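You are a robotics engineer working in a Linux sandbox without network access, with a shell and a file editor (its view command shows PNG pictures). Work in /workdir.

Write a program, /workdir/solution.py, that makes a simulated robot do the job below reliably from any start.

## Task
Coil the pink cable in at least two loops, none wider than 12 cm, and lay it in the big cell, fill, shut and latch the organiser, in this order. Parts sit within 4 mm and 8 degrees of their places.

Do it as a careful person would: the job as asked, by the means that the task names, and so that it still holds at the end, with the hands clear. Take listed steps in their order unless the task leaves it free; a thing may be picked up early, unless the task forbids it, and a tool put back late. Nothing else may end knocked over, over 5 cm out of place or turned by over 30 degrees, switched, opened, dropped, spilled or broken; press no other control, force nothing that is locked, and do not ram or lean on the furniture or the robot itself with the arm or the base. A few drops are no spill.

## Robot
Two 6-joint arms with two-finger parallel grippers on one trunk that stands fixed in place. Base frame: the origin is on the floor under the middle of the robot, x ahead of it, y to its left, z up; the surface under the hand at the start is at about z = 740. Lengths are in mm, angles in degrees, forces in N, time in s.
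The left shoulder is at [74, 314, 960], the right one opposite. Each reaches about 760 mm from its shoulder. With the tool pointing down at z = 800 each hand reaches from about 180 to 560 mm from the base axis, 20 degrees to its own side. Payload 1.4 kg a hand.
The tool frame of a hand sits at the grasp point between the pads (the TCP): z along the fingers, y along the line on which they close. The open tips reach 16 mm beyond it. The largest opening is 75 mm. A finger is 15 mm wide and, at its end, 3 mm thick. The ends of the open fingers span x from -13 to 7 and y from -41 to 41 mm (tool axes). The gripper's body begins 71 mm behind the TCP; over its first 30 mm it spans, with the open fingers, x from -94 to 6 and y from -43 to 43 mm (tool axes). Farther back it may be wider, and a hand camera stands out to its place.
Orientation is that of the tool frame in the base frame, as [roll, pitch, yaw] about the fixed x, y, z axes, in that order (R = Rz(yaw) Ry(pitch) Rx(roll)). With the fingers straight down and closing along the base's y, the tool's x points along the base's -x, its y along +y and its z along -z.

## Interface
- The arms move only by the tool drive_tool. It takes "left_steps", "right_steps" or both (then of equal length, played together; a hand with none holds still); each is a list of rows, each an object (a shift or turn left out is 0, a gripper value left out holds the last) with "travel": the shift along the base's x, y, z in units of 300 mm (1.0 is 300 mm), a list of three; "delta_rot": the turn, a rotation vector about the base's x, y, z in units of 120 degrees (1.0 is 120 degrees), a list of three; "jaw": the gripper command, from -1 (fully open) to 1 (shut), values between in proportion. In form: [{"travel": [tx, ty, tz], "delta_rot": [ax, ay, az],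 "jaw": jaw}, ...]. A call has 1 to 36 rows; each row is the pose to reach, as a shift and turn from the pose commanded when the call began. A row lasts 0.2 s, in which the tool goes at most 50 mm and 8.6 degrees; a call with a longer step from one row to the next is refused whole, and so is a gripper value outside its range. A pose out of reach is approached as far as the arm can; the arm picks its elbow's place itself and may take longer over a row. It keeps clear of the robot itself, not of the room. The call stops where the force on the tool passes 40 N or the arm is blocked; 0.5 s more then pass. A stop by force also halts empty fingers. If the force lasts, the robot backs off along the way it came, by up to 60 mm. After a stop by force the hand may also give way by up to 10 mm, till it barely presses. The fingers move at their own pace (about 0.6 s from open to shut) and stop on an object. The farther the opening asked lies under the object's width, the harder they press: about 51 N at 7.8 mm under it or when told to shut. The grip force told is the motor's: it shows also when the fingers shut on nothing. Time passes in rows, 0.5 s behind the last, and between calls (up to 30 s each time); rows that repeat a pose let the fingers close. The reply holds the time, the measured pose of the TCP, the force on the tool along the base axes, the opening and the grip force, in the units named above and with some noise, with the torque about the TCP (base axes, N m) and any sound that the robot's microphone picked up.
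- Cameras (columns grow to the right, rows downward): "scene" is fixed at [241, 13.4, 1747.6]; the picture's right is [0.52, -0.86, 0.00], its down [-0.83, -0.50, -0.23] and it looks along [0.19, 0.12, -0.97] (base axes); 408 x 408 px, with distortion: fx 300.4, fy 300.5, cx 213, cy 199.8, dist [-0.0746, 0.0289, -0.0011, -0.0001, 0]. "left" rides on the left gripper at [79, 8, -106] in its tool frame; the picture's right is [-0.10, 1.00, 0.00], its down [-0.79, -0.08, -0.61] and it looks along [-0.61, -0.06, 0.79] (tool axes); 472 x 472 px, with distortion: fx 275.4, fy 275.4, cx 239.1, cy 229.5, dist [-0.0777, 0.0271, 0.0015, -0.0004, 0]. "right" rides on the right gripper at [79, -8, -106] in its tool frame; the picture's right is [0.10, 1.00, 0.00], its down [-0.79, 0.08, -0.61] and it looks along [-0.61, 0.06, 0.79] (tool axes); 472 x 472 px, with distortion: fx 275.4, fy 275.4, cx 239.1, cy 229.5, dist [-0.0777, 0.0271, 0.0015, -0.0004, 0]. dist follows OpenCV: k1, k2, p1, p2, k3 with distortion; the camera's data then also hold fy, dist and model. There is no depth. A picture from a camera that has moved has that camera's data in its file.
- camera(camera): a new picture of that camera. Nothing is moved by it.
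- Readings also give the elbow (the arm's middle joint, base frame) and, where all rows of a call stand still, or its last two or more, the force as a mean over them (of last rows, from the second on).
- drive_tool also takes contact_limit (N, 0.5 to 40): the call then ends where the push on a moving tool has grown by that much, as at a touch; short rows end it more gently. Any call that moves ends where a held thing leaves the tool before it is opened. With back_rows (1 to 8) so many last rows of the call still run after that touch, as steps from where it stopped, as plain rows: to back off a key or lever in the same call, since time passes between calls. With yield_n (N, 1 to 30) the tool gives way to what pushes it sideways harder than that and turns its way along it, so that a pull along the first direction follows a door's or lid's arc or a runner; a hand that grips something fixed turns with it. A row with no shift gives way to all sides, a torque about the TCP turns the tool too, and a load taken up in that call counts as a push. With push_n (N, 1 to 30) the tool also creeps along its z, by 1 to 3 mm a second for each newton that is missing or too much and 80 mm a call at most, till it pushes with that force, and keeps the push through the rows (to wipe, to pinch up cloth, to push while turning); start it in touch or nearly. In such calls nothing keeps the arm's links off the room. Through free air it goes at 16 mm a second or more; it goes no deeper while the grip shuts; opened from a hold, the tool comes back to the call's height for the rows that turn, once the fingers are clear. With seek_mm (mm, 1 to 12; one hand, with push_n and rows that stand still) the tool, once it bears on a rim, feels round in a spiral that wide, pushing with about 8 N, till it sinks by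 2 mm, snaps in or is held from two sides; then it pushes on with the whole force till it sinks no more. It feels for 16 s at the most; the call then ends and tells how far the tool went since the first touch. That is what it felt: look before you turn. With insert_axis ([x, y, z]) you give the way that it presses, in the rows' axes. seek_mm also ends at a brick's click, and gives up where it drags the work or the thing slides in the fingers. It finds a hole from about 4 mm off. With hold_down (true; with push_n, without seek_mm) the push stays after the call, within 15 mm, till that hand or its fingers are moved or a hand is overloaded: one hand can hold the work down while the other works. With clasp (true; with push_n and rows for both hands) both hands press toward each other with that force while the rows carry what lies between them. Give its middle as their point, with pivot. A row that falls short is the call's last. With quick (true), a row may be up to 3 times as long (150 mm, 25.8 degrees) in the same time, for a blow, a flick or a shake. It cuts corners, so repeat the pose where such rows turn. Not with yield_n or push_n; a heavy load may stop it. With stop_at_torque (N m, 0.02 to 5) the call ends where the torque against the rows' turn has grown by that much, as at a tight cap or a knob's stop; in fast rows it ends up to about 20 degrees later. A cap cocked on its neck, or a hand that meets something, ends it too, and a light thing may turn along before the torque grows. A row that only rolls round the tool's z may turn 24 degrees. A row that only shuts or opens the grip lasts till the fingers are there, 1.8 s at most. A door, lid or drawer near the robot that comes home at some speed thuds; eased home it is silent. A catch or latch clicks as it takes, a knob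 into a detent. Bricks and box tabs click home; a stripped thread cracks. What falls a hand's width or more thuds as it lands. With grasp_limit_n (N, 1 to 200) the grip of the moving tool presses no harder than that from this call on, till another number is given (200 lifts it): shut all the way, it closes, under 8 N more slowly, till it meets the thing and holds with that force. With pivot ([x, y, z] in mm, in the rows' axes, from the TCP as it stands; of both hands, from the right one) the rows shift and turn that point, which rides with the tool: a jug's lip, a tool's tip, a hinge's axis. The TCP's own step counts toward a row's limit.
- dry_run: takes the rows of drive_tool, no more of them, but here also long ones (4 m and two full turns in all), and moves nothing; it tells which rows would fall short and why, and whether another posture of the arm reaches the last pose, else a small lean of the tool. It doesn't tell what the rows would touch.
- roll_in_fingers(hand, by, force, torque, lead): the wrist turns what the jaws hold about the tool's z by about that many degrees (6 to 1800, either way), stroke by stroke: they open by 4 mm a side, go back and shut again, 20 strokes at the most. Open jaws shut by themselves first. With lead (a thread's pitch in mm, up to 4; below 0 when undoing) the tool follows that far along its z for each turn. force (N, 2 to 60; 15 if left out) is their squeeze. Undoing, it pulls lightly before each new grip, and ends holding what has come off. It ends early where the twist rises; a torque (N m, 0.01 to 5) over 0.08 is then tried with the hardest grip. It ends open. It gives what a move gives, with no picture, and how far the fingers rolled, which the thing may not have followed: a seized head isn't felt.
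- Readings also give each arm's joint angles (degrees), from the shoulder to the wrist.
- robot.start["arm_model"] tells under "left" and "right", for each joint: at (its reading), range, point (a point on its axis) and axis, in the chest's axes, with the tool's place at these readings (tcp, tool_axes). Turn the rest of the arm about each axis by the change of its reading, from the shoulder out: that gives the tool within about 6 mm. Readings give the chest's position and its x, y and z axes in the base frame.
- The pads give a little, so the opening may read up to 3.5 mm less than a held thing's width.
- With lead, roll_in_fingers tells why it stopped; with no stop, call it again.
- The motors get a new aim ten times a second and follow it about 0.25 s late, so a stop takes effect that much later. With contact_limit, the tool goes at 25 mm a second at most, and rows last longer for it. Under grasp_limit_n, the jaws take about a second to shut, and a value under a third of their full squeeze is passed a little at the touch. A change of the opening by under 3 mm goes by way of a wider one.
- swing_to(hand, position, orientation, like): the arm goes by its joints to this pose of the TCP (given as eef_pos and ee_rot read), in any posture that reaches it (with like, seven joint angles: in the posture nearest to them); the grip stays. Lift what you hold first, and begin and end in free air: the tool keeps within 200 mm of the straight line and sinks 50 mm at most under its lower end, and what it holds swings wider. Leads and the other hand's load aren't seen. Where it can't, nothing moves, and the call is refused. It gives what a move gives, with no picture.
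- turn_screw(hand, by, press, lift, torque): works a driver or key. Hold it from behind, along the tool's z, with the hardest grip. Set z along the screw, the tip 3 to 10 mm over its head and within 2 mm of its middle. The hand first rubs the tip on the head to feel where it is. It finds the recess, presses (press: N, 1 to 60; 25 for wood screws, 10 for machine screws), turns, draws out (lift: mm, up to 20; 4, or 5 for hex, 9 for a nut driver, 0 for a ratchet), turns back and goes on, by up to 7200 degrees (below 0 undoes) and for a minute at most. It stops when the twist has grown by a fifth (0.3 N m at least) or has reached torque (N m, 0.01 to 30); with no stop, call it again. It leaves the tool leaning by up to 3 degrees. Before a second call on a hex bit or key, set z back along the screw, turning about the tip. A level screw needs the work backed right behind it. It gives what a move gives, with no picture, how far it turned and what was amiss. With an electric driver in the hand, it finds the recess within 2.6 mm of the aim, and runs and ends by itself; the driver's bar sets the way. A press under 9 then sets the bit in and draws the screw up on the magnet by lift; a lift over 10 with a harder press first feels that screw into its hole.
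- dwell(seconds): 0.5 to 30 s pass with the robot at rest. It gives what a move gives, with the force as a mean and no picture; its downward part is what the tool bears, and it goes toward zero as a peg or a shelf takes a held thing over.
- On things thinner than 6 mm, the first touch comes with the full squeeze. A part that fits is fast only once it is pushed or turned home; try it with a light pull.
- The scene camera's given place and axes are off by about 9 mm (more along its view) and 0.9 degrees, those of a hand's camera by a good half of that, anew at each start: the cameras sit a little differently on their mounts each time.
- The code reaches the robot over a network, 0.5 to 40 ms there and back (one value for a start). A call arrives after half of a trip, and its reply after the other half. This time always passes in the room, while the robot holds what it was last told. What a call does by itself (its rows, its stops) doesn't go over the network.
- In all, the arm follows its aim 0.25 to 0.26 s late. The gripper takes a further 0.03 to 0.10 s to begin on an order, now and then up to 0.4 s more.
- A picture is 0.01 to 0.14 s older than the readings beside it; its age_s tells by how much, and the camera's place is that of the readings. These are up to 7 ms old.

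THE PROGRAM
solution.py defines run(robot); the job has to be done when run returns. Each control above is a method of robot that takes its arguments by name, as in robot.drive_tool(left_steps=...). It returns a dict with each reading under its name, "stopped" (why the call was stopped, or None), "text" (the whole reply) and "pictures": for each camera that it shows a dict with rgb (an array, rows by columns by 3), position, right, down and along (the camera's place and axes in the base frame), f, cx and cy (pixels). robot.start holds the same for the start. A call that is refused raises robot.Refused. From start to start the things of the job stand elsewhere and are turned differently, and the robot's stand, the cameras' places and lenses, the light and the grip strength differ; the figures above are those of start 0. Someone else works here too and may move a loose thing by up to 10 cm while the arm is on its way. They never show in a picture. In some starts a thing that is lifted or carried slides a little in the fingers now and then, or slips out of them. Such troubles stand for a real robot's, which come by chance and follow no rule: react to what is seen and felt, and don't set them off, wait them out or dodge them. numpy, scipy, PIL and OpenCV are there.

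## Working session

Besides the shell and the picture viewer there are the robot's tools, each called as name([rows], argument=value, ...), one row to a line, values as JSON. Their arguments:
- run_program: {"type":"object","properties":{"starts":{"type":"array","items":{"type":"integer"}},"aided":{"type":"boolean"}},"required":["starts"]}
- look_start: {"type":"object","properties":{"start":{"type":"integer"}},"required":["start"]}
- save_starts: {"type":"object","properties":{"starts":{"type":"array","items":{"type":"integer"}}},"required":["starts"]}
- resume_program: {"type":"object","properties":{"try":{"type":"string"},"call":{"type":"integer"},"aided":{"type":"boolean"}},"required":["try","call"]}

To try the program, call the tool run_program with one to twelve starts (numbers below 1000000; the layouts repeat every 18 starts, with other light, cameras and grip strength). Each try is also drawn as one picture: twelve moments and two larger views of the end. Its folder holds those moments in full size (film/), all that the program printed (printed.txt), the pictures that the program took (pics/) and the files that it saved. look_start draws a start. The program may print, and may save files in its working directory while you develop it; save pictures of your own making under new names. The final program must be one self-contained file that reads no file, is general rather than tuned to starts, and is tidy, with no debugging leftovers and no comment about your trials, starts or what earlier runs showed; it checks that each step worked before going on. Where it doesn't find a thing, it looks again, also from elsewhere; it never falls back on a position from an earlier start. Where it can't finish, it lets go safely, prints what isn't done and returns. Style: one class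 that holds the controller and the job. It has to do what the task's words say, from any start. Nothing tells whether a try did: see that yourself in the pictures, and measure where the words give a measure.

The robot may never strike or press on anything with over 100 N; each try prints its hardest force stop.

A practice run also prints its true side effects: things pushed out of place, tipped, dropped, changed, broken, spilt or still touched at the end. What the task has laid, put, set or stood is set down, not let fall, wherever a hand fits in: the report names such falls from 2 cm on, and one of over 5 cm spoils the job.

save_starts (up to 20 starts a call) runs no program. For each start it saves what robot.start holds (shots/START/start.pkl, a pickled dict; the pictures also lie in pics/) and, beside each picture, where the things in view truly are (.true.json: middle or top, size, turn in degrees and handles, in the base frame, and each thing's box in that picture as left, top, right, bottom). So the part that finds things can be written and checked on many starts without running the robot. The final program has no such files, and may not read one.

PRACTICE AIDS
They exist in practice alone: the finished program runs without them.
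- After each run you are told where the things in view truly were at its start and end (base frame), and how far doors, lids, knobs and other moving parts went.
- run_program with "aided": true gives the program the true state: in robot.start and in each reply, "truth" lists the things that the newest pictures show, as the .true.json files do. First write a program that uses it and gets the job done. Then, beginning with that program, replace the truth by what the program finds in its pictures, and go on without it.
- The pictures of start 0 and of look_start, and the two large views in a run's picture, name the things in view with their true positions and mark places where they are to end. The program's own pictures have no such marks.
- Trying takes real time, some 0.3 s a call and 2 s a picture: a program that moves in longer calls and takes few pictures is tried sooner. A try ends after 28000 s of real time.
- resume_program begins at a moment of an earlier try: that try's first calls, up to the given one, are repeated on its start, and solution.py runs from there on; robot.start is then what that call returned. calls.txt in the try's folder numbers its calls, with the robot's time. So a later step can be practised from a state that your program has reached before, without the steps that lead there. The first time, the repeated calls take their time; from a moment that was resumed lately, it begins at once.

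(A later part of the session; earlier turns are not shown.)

```bash
cd /workdir; wc -l dev/job.py
```

```text
739 dev/job.py
```

```bash
cd /workdir; cat dev/job.py
```

```text
"""Coil the pink cable, pack the cable organiser, shut it and latch it."""
from itertools import product

import cv2
import numpy as np
from scipy import ndimage as ndi
from scipy.spatial.transform import Rotation

HANDS = ('left', 'right')
SIDE = {'left': 1, 'right': -1}
JOINTS = [0, 1, 3, 4, 5, 6]         # the joints that move, among the seven readings
TABLE = 740.0
RIM = 767.0                         # top of the organiser's walls
TIP = 16.0                          # the fingertips reach this far beyond the TCP
CAMERA = np.array([79.0, 0.0, -106.0])
HINGE = 66.0                        # behind the middle of the big cell
LID_OPEN = 188.4
PAD = np.array([0.0, 0.0, 13.0])    # where the fingertips pinch, in the tool frame
PLUG_PLACES = [(470, -300), (470, -150), (480, -430), (560, -250), (350, -250), (350, -420), (480, -20)]


def turn(axis, degrees):
    """Rotation matrix about 'x', 'y', 'z' or a unit vector."""
    axis = np.eye(3)['xyz'.index(axis)] if isinstance(axis, str) else np.asarray(axis, float)
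    x, y, z = axis
    cross = np.array([[0, -z, y], [z, 0, -x], [-y, x, 0]])
    angle = np.radians(degrees)
    return np.eye(3) + np.sin(angle) * cross + (1 - np.cos(angle)) * cross @ cross


def spin(vector):
    """Rotation matrix of a rotation vector in degrees."""
    return Rotation.from_rotvec(vector, degrees=True).as_matrix()


def twist(matrix):
    """Rotation vector, in degrees, of a rotation matrix."""
    return Rotation.from_matrix(matrix).as_rotvec(degrees=True)


def facing(yaw, lean=0.0, roll=0.0):
    """Tool axes with the fingers down, the camera behind them as seen along yaw, and the tips leaning ahead."""
    return turn('z', yaw) @ turn('y', -lean) @ turn('x', roll) @ np.diag([-1.0, 1.0, -1.0])


def heading(degrees):
    return np.array([np.cos(np.radians(degrees)), np.sin(np.radians(degrees))])


def bearing(vector):
    return np.degrees(np.arctan2(vector[1], vector[0]))


def wrap(degrees):
    return (degrees + 180.0) % 360.0 - 180.0


def lid_point(along, depth, angle=LID_OPEN):
    """(back, height) of a point of the lid, `along` from the hinge and `depth` outside its rim."""
    c, s = heading(angle)
    return HINGE - along * c + depth * s, RIM + along * s + depth * c


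def organiser_lines():
    """Bright lines of the open organiser as (left, back, height) from the middle of the big cell."""
    def frame(right, left, near, far):
        near, far = np.array(near, float), np.array(far, float)
        trim = 4 * (far - near) / np.linalg.norm(far - near)
        return [((right + 4, *near), (left - 4, *near)), ((right + 4, *far), (left - 4, *far)),
                ((right, *(near + trim)), (right, *(far - trim))), ((left, *(near + trim)), (left, *(far - trim)))]
    lines = frame(-67, 133.5, (-63, RIM), (63, RIM))
    lines += [((66.9, -61, 766.2), (66.9, 61, 766.2)), ((69, 0, 766.2), (131.5, 0, 766.2))]
    lines += frame(-54.9, 121.6, (-50.6, 741.2), (50.6, 741.2))
    lines += frame(-67, 133.2, lid_point(2.2, 0.9), lid_point(127.4, 0.9))
    lines += frame(-54.9, 121.6, lid_point(12.5, 7), lid_point(116.5, 7))
    return np.array(lines, float)


LINES = organiser_lines()
RIM_LINES, BODY_LINES = 6, 10       # how many of the lines belong to the rim, and to the body


class Job:
    """The controller of the two arms and the job that they do."""

    class Failed(Exception):
        """A step could not be finished."""

    def __init__(self, robot):
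        self.robot = robot
        self.reply = robot.start
        chest = np.array(robot.start['chest position'], float)
        self.arm = {}
        for hand in HANDS:
            model = robot.start['arm_model'][hand]
            axes = np.array(model['axis'], float)[JOINTS]
            self.arm[hand] = dict(
                at=np.array(model['at'], float)[JOINTS], range=np.array(model['range'], float)[JOINTS],
                points=np.array(model['point'], float)[JOINTS] + chest,
                axes=axes / np.linalg.norm(axes, axis=1)[:, None], tcp=np.array(model['tcp'], float) + chest,
                tool=Rotation.from_matrix(np.array(model['tool_axes'], float).T).as_matrix())
        self.error = {hand: np.zeros(12) for hand in HANDS}     # joint offsets; camera shift and turn on its mount
        self.command = {hand: self.reading(hand) for hand in HANDS}
        self.target = dict(self.command)
        self.level = {hand: 0.0 for hand in HANDS}              # how much higher than reckoned the tips touch
        self.bench = None                                       # where the pink cable is coiled
        self.box = None                                         # x, y of the big cell and the heading of its back

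    # ---------------------------------------------------------------- kinematics

    def chain(self, hand, angles):
        """Tool pose at these joint angles, with a point on each joint's axis and that axis."""
        arm = self.arm[hand]
        rot, shift, points, axes = np.eye(3), np.zeros(3), [], []
        for point, axis, change in zip(arm['points'], arm['axes'], angles - arm['at']):
            points.append(rot @ point + shift)
            axes.append(rot @ axis)
            step = turn(axis, change)
            shift = rot @ (point - step @ point) + shift
            rot = rot @ step
        return rot @ arm['tcp'] + shift, rot @ arm['tool'], np.array(points), np.array(axes)

    def solve(self, hand, pos, rot, margin=2.0):
        """Joint readings that truly put the tool at this pose, or None."""
        arm, offset = self.arm[hand], self.error[hand][:6]
        low, high = arm['range'][:, 0] + margin, arm['range'][:, 1] - margin
        base = bearing(pos[:2] - arm['points'][0, :2]) * arm['axes'][0, 2]
        wrist = wrap(bearing(-rot[:2, 0]) - base * arm['axes'][0, 2]) * np.sign(arm['axes'][5, 2])
        angles = np.clip([base, 25, 95, 55, 90, wrist], low, high)
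        for _ in range(50):
            p, r, points, axes = self.chain(hand, angles + offset)
            miss = np.r_[pos - p, np.radians(twist(rot @ r.T)) * 150]
            size = np.linalg.norm(miss)
            if size < 0.1:
                return angles
            jac = np.vstack([np.cross(axes, p - points).T, axes.T * 150])
            step = np.linalg.solve(jac.T @ jac + 25 * np.eye(6), jac.T @ miss * min(1, 100 / size))
            angles = np.clip(angles + np.degrees(step), low, high)
        return None

    def reachable(self, hand, pos, rot, margin=4.0):
        """Whether the arm reaches this pose with the hand clear of the robot's platform."""
        parts = pos + np.array([CAMERA, CAMERA + [15, 0, -20], [-94, 43, -85], [-94, -43, -85], [0, 43, -85],
                                [0, -43, -85], [-120, 0, -150]]) @ rot.T
        if np.any((parts[:, 0] < 188) & (parts[:, 2] < 915)):
            return False
        return self.solve(hand, np.asarray(pos, float), rot, margin) is not None

    def angles(self, hand):
        return np.array(self.reply[hand + '_joint angles'], float)[JOINTS]

    def reading(self, hand):
        return (np.array(self.reply[hand + '_eef_pos'], float),
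                Rotation.from_euler('xyz', self.reply[hand + '_ee_rot'], degrees=True).as_matrix())

    def corrected(self, hand, angles, pos, rot):
        """Where something on the hand truly is that is read at this pose."""
        p0, r0, _, _ = self.chain(hand, angles)
        p1, r1, _, _ = self.chain(hand, angles + self.error[hand][:6])
        fix = r1 @ r0.T
        return p1 + fix @ (pos - p0), fix @ rot

    def pose(self, hand):
        return self.corrected(hand, self.angles(hand), *self.reading(hand))

    def opening(self, hand):
        return self.reply[hand + '_grip_width']

    # ---------------------------------------------------------------- motion

    def swivel(self, hand, angles):
        """How far the first and the last joint together turn a hand about the vertical."""
        signs = np.sign(self.arm[hand]['axes'][:, 2])
        return angles[0] * signs[0] + angles[5] * signs[5]

    def path(self, hand, start, pos, rot, step, angle):
        """Rows needed, course and end of the straight way from a commanded (place, axes, joints) to a true pose."""
        angles = self.solve(hand, pos, rot, 0.5)
        if angles is None:
            raise self.Failed(f'the {hand} hand cannot reach {np.round(pos)}')
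        (p0, r0, before), (p1, r1, _, _) = start, self.chain(hand, angles)
        total = r1 @ r0.T
        yaw = bearing([total[0, 0] + total[1, 1], total[1, 0] - total[0, 1]])
        wanted = self.swivel(hand, angles) - self.swivel(hand, before)
        yaw = wanted + wrap(yaw - wanted)       # the way round that the wrist's range allows
        tilt = twist(turn('z', -yaw) @ total)
        swing = np.hypot(abs(yaw) + abs(tilt[2]), np.linalg.norm(tilt[:2]))
        return (int(np.ceil(max(np.linalg.norm(p1 - p0) / step, swing / angle, 1))),
                lambda share: (p0 + (p1 - p0) * share, turn('z', yaw * share) @ spin(tilt * share) @ r0), (p1, r1, angles))

    def drive(self, *goals, step=45.0, angle=8.3, jaw=None, hold=0, **options):
        """Take the hands in straight lines through true poses {hand: (position, axes[, opening])}; False if short."""
        last = {hand: (*self.command[hand], self.angles(hand)) for hand in goals[0]}
        poses = []
        for goal in goals:
            paths = {hand: self.path(hand, last[hand], np.array(aim[0], float), aim[1], step, angle)
                     for hand, aim in goal.items()}
            count = max(path[0] for path in paths.values())
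            poses += [{hand: (*path[1]((k + 1) / count), (*goal[hand], jaw)[2]) for hand, path in paths.items()}
                      for k in range(count)]
            last = {hand: path[2] for hand, path in paths.items()}
        self.target.update({hand: (np.array(aim[0], float), aim[1]) for hand, aim in goals[-1].items()})
        poses += poses[-1:] * hold
        for part in np.array_split(np.array(poses), (len(poses) + 21) // 22):
            rows = {}
            for hand in last:
                p0, r0 = self.command[hand]
                rows[hand + '_steps'] = [
                    dict(travel=list((p - p0) / 300), delta_rot=list(twist(r @ r0.T) / 120),
                         **({} if width is None else {'jaw': float(np.clip(1 - width / 37.5, -1, 1))}))
                    for p, r, width in (pose[hand] for pose in part)]
                self.command[hand] = part[-1][hand][:2]
            self.reply = self.robot.drive_tool(**rows, **options)
            behind = max(np.linalg.norm(self.reading(hand)[0] - self.command[hand][0]) for hand in last)
            if self.reply['stopped'] or 'out of reach' in self.reply['text'] or behind > 45:
                self.note('short:', round(behind), [l for l in self.reply['text'].split('\n') if not l.startswith(('left_', 'right_', 'chest', 't:'))])
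                for hand in last:
                    self.command[hand], self.target[hand] = self.reading(hand), self.pose(hand)
                return False
        return True

    def move(self, hand, pos=None, rot=None, **options):
        pos = self.target[hand][0] if pos is None else pos
        rot = self.target[hand][1] if rot is None else rot
        return self.drive({hand: (pos, rot)}, **options)

    def grip(self, hand, width, hold=0, **options):
        """Open to this width; 0 shuts the fingers with their full squeeze."""
        return self.move(hand, jaw=width, hold=hold, **options)

    def park(self, hand):
        """Take a hand up and out to its own side."""
        pos, rot = self.pose(hand)
        if pos[2] < 880:
            self.rise(hand, 890)
        self.move(hand, [280, 440 * SIDE[hand], 950], facing(10 * SIDE[hand]))

    def rise(self, hand, height):
        """Go straight up, as near to this height as the arm reaches."""
        pos, rot = self.target[hand]
        for z in np.arange(height, pos[2], -15.0):
            if self.solve(hand, np.r_[pos[:2], z], rot) is not None:
                return self.move(hand, np.r_[pos[:2], z])
        return False

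    def tip(self, hand):
        pos, rot = self.pose(hand)
        return pos + rot @ PAD

    def tilted(self, hand, point, yaw, tilt):
        """Tool axes for this yaw with the fingers pointing outward from the arm's first axis by tilt."""
        return turn(np.r_[heading(self.radial(hand, point) - 90), 0], tilt) @ facing(yaw)

    def resting(self, hand, point, rot, width, surface):
        """Place of the TCP with the pads round a point and the lowest corner of the fingers on a surface."""
        low = TIP * -rot[2, 2] + 6 * abs(rot[2, 0]) + width / 2 * abs(rot[2, 1])
        return np.r_[np.asarray(point)[:2] - (rot @ PAD)[:2], surface + low + self.level[hand]]

    def stance(self, hand, point, yaw, surface=TABLE, clear=60.0):
        """The most upright tool axes, near this yaw, that reach a point and keep the wrist off what stands behind."""
        for lean, aside in sorted(product((0, 10, 20, 30, 38, 46), (0, -12, 12, -24, 24, -36, 36)),
                                  key=lambda option: option[0] + 1.5 * abs(option[1])):
            outward = np.sign(np.cos(np.radians(yaw + aside - self.radial(hand, point))))
            rot = facing(yaw + aside, lean * outward)
            pos = self.resting(hand, point, rot, 0, surface)
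            front = (pos + np.array([[-130, 0, -130], [-94, 43, -71], [-94, -43, -71], CAMERA]) @ rot.T)[:, 0].max()
            if front < max(570, point[0] + 45) and all(self.reachable(hand, pos + [0, 0, up], rot) for up in (-8, clear)):
                return rot
        return None

    def pinch(self, hand, point, rot, width, surface=TABLE):
        """Set the open fingertips lightly on the surface round a point and shut them; gives the opening."""
        pos = self.resting(hand, point, rot, width, surface)
        self.move(hand, pos + [0, 0, 45], rot, jaw=width)
        self.move(hand, pos + [0, 0, 9], step=20)
        lag = np.clip(self.pose(hand)[0] - self.target[hand][0], -8, 8)
        for deeper in (4, 8, 12):
            self.move(hand, pos - lag - [0, 0, deeper], step=5, hold=1)
            above = self.pose(hand)[0][2] - pos[2]
            if above + deeper > 2.0:
                break
        self.note('pinch', hand, np.round(point), width, 'lag', lag, 'err', self.pose(hand)[0] - pos, deeper, self.reply[hand + '_ft_force'])
        self.level[hand] += np.clip(above, -4, 1)
        self.move(hand, pos - lag + [0, 0, min(above, 1) - 2], jaw=0, hold=3)
        return self.opening(hand)

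    def note(self, *words):
        print(round(self.reply['t'], 1), *words, file=open('log.txt', 'a'))

    # ---------------------------------------------------------------- pictures

    def picture(self, hand):
        """A picture of a hand's camera with the joint readings that go with it."""
        self.reply = {**self.reply, **self.robot.camera(camera=hand)}
        shot = self.reply['pictures'][hand]
        rgb = np.asarray(shot['rgb'], np.float32)
< truncated lines 297-470 >
... * k + 12] for k, hand in enumerate(HANDS)}
                self.box = self.box + step[24:]

    def survey(self):
        """Find the organiser and calibrate both arms on it."""
        for hand in sorted(HANDS, key=lambda h: -SIDE[h] * self.pose(h)[0][1]):
            self.park(hand)
        views, box = [], None
        for hand in HANDS:
            side = SIDE[hand]
            for point in ((340, 70), (340, -60), (340, 200), (450, 50)) if box is None else ():
                view = self.look(hand, point, lean=10, height=960)
                score, found = self.spot_box(view) if view else (0, None)
                if score > 20:
                    box = found
                    break
            if box is None:
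                self.park(hand)
                continue
            middle = self.placed([30, 25, TABLE], box)
            for swing, lean, roll, height in ((70, 0, 0, 930), (45, 20, 0, 940), (20, 0, 18, 890), (0, 0, 0, 870),
                                              (-10, 25, 0, 900), (-45, 0, -12, 910), (-70, 0, 0, 930)):
                view = self.look(hand, middle, yaw=self.radial(hand, middle) + side * swing, lean=lean,
                                 roll=side * roll, height=height)
                if view:
                    score, view['box'] = self.spot_box(view, box[:2], 60, box[2] + np.arange(-14, 15, 2.0))
                    view['score'] = round(score)
                    if score > 14:
                        views.append(view)
            self.park(hand)
        if any(sum(view['hand'] == hand for view in views) < 3 for hand in HANDS):
            raise self.Failed('the organiser was not found')
        self.calibrate(views)
        self.target = {hand: self.pose(hand) for hand in HANDS}
        self.note('box', self.box, [(view['score'], view['fit']) for view in views], *self.error.values())
        return views

    # ---------------------------------------------------------------- the pink cable

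    @staticmethod
    def pink(view):
        r, g, b = view['rgb'].transpose(2, 0, 1)
        return 3 * (r + 0.5 * b - 1.5 * g) / (r + g + b + 30)

    def pink_map(self, view, centre, half, height=TABLE + 3):
        """How pink the table is round a place, one cell a millimetre; not a number where the view misses it."""
        return self.overhead(view, self.pink(view), np.asarray(centre, float), half, height, fill=np.nan)

    def plugs(self, view, centre, half):
        """The pink plugs in a view, widest first, as (middle of the body, heading that it points to, width)."""
        top = self.pink_map(view, centre, half, TABLE + 5)
        mask = np.nan_to_num(top) > max(0.3, 0.55 * np.percentile(top[top > 0.3], 90) if np.any(top > 0.3) else 1)
        depth = ndi.distance_transform_edt(mask)
        labels, count = ndi.label(ndi.gaussian_filter(depth, 1.0) > 3.7)
        cells, found = np.argwhere(mask), []
        for label in range(1, count + 1):
            core = np.argwhere(labels == label)
            middle = np.average(core, 0, depth[labels == label] ** 2)
            offsets = cells - middle
            reach = np.linalg.norm(offsets, axis=1)
            neck = offsets[(reach > 15) & (reach < 21)]
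            width = 2 * depth[labels == label].max() - 1
            unseen = np.isnan(top[tuple(slice(max(int(c) - 18, 0), int(c) + 19) for c in middle)]).any()
            if len(neck) > 3 and not unseen and np.linalg.norm(neck.mean(0)) > 13 and width < 24:
                found.append((np.asarray(centre)[:2] + middle - half, bearing(-neck.mean(0)), width))
        return sorted(found, key=lambda plug: -plug[2])

    def find_plug(self, hand, places, wanted):
        """Look at one place after another till a plug is seen that passes a test."""
        for place in places:
            view = self.look(hand, place, yaw=0.6 * self.radial(hand, place), lean=10, height=950)
            for plug in self.plugs(view, place, 220) if view else ():
                if wanted(plug):
                    return plug
        return None

    def take_plug(self, hand, plug, flip=0.0, surface=TABLE):
        """Grip a plug by its body, after a closer look; gives the heading of the plug relative to the hand."""
        point, pointing, width = plug
        rot = self.stance(hand, point, pointing + flip, surface)
        if rot is None:
            return False
        view = self.look(hand, point, yaw=bearing(-rot[:2, 0]), height=870)
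        near = [seen for seen in (self.plugs(view, point, 130) if view else []) if abs(seen[2] - width) < 3.5]
        self.note('plug', hand, plug, near)
        if not near:
            return False
        point, pointing, _ = min(near, key=lambda seen: np.linalg.norm(seen[0] - point))
        rot = self.stance(hand, point, pointing + flip, surface)
        if rot is None:
            return False
        if surface > TABLE:
            self.move(hand, self.resting(hand, point, rot, 40, RIM + 40), rot)
        held = 8 < self.pinch(hand, point, rot, 40, surface) < 18
        self.note('held', self.opening(hand))
        if not held:
            self.grip(hand, 40)
        self.move(hand, self.target[hand][0] + [0, 0, 60])
        return held and self.opening(hand) > 4

    def hand_over(self, wide):
        """The right hand lays the small plug in the big cell and the left takes it from there."""
        plug = self.find_plug('right', PLUG_PLACES, lambda plug: (plug[2] > 14) == wide)
        if plug is None or not self.take_plug('right', plug):
            return False
        pointing = 95 - 0.2 * self.box[1]
        spot = self.box[:2] + 12 * heading(pointing)
        for tilt in (0, 10, 20, 30, 40):
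            rot = self.tilted('right', spot, pointing, tilt)
            pos = self.resting('right', spot, rot, 28, TABLE + 8)
            if self.reachable('right', pos + [0, 0, 70], rot):
                break
        self.move('right', [min(self.target['right'][0][0], 420), self.target['right'][0][1], 900])
        self.move('right', pos + [0, 0, 70], rot)
        self.move('right', pos, step=25)
        self.grip('right', 28)
        self.move('right', pos + [0, 0, 70])
        self.park('right')
        plug = self.find_plug('left', [spot], lambda plug: np.linalg.norm(plug[0] - spot) < 70)
        return plug is not None and self.take_plug('left', plug, 180, TABLE + 2)

    def anchor(self, span, height=None):
        """Pose of the left hand that holds the end of the cable this far from the bench."""
        point = np.r_[320, self.bench[1] + span, max(748 + 0.115 * span, 788) if height is None else height]
        reach = np.linalg.norm(point[:2] - self.arm['left']['points'][0, :2])
        rot = self.tilted('left', point, self.radial('left', point) - 105, np.clip((reach - 390) / 3.5, 0, 52))
        return point - rot @ PAD, rot

    def winder(self, yaw, height):
        """Pose of the right hand with its fingertips over the bench."""
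        return np.r_[self.bench, height + PAD[2] + self.level['right']], facing(yaw)

    def tighten(self, span, goal, step=14):
        """Draw the left hand away till the cable holds it back; goal(span) gives the hands' poses."""
        lags, slack = [], self.target['right'][0][1] - self.pose('right')[0][1]
        while span < 950:
            span += step
            self.drive(goal(span))
            lags.append(round(span - self.span() + slack))
            if lags[-1] > 8:
                self.note('  taut', round(self.span()), lags, self.reply['left_ft_force'][1])
                return span
        self.note('  slack', round(self.span()), lags)
        return None

    def span(self):
        return self.tip('left')[1] - self.tip('right')[1]

    @staticmethod
    def follow(top, cell, course, length, leeway=50):
        """Cells, 2 mm apart, of the strand that leaves a cell of a pink map on about this course."""
        score = ndi.gaussian_filter(np.clip(np.nan_to_num(top), 0, 0.9), 0.8)
        cell, cells, ahead = np.array(cell, float), [], np.arange(2, 13, 2.0)
        while 2 * len(cells) < length:
            swings = np.arange(-30, 31, 3.0) if cells else np.arange(-leeway, leeway + 1, 3.0)
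            rays = cell[:, None, None] + heading(course + swings)[:, :, None] * ahead
            fit = ndi.map_coordinates(score, rays, order=1).mean(1)
            best = (fit - (0.003 if cells else 0.001) * np.abs(swings)).argmax()
            if fit[best] < 0.35:
                break
            course += swings[best]
            cell = cell + 2 * heading(course)
            cells.append(cell)
        return np.reshape(cells, (-1, 2))

    def kink(self, span, sense, angle, back):
        """Turn the right hand against the taut cable, which leaves a corner in it, and lay it down slack."""
        def goal(span):
            return {'left': self.anchor(span, 800), 'right': self.winder(-90 * sense, 790)}
        self.drive(goal(span))
        span = self.tighten(span, goal)
        if span is None:
            raise self.Failed('the cable slipped')
        length = self.span()
        self.drive({'left': self.anchor(span - 8, 800), 'right': self.winder(sense * (angle - 90), 790)}, angle=14, quick=True)
        self.note('turned', round(self.span()), self.reply['left_ft_force'], self.opening('right'))
        self.drive({'left': self.anchor(length - 22), 'right': self.winder(sense * (angle - 90 - back), TABLE + 5)})
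        self.grip('right', self.opening('right') + 16)
        self.move('right', self.target['right'][0] + [0, 0, 45])
        return length

    def corner(self):
        """The cable up to its last corner as points 2 mm apart, the sense of the hook there, and its clear middle."""
        view = self.look('right', self.bench + [15, 70], yaw=-90, height=920)
        centre, half = self.bench + [10, 50], 110
        top = self.pink_map(view, centre, half)
        mask = np.nan_to_num(top) > 0.45
        column = np.flatnonzero(mask.any(0))[-1] - 4
        cells = self.follow(top, (np.flatnonzero(mask[:, column])[0] + 1, column), -90, 300)
        courses = np.degrees(np.unwrap(np.arctan2(*np.diff(cells, axis=0).T[::-1])))
        bent = np.flatnonzero(np.abs(courses + 90) > 70)
        cells = cells[:bent[0] + 1] if len(bent) else cells
        near = np.argwhere(mask)
        near = near[np.linalg.norm(near - cells[-1], axis=1) < 65]
        sense = int(np.sign((near.mean(0) - cells[-1]) @ heading(bearing(cells[-1] - cells[-12]) + 90)))
        hull = cv2.fillConvexPoly(np.zeros(mask.shape, np.uint8), cv2.convexHull(np.int32(near[:, ::-1])), 1)
        room = ndi.distance_transform_edt(~mask & (hull > 0))
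        middle = np.array(np.unravel_index(room.argmax(), room.shape), float)
        self.show(view, centre, half, cells, middle, 0, 2)
        return cells + centre - half, sense, middle + centre - half

    def hover(self, point, yaw):
        """Bring the shut right fingers down on the table at a point; gives the height that just clears it."""
        pos = self.resting('right', point, facing(yaw), 0, TABLE)
        self.move('right', pos + [0, 0, 40], facing(yaw), jaw=0)
        self.move('right', pos + [0, 0, 9], step=20)
        lag = np.clip(self.pose('right')[0] - self.target['right'][0], -8, 8)
        for deeper in (4, 8, 12):
            self.move('right', pos - lag - [0, 0, deeper], step=5, hold=1)
            above = self.pose('right')[0][2] - pos[2]
            if above + deeper > 2.0:
                break
        self.note('hover', above, deeper, lag)
        return self.pose('right')[0][2] + 1.2

    def wind(self, middle, sense, width, grow, home):
        """Wind the cable round the spread right fingers, half a turn at a time, while the left pays it out."""
        def ends():
            limit = self.radial('right', self.bench) - 113
            return (limit, limit + 192) if sense > 0 else (limit + 226, limit + 34)

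        def goal(span, yaw, jaw):
            return {'left': self.anchor(span), 'right': (np.r_[self.bench, floor], facing(yaw), jaw)}
        floor = self.hover(middle, -90)
        span, gain, self.bench = self.span() - 4, 50, np.array(home, float)
        self.drive(goal(span, -90, 0), step=20)
        for stroke in range(26):
            before, (yaw, last) = span, ends()
            self.drive(goal(span, -30, 0), goal(span, yaw, 0), quick=True, angle=25)
            self.drive(goal(span, yaw, width), hold=2)
            if stroke < 2: self.raw('right')
            feed = min(2.4 * (width / 2 + 13) if stroke < 3 else gain + 20, span - 105)
            self.drive(*[goal(span - feed * share, yaw + (last - yaw) * share, width)
                         for share in np.linspace(0, 1, 9)[1:]], quick=True, angle=25)
            asked = self.tighten(span - feed, lambda span: goal(span, last, width), step=12)
            self.raw('right')
            if asked is None:
                return False
            span = self.span() - 5
            gain = before - span
            self.note('stroke', stroke, round(span), 'gain', round(gain), 'w', round(width), self.pose('right')[0] - self.target['right'][0])
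            self.drive(goal(span, last, width), goal(span, last, 0), hold=2)
            if self.opening('right') > 1.5: self.note('   opening', self.opening('right'))
            if span < 125:
                return True
            self.bench = np.array([home[0], np.interp(span, (120, 380), (-340, home[1]))])
            width = min(width + grow * max(gain, 0) + (4 if stroke > 3 and gain < 28 else 0), 62)
            gain = max(gain, 35)
        return False

    def spy(self, tag):
        truth = self.robot.camera(camera='scene').get('truth')
        self.note('spy', tag, [(t['name'][:12], t.get('centre'), t.get('yaw')) for t in truth or [] if 'guest cable org' in t['name']][:1])

    def raw(self, hand, box=(90, 390)):
        v = self.picture(hand); a, b = box; im = cv2.resize(np.uint8(np.clip(v['rgb'][a - 40:b - 40, a:b, ::-1] * 1.4, 0, 255)), (161, 161), interpolation=cv2.INTER_AREA)
        self.tile(im)

    def tile(self, im):
        self.tiles = getattr(self, 'tiles', []) + [cv2.resize(im, (161, 161), interpolation=cv2.INTER_AREA)]
        tiles = self.tiles + [np.zeros_like(self.tiles[0])] * (-len(self.tiles) % 11)
        cv2.imwrite('tiles.png', np.vstack([np.hstack(tiles[k:k + 11]) for k in range(0, len(tiles), 11)]))

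    def show(self, view, centre, half, strand=(), cell=None, yaw=0, width=0, height=TABLE + 3):
        im = np.uint8(np.clip(self.overhead(view, view['rgb'][..., ::-1].copy(), centre, half, height) * 1.3, 0, 255))
        for p in strand[::2]: cv2.circle(im, (int(p[1]), int(p[0])), 0, (255, 255, 0), -1)
        for sg in (-1, 1) if cell is not None else ():
            a, b = (cell + sg * (width + 3) / 2 * heading(yaw + 90) + k * heading(yaw) for k in (-6, 6))
            cv2.line(im, (int(a[1]), int(a[0])), (int(b[1]), int(b[0])), (0, 255, 0), 2)
        self.tile(im[::-1, ::-1].copy())
```

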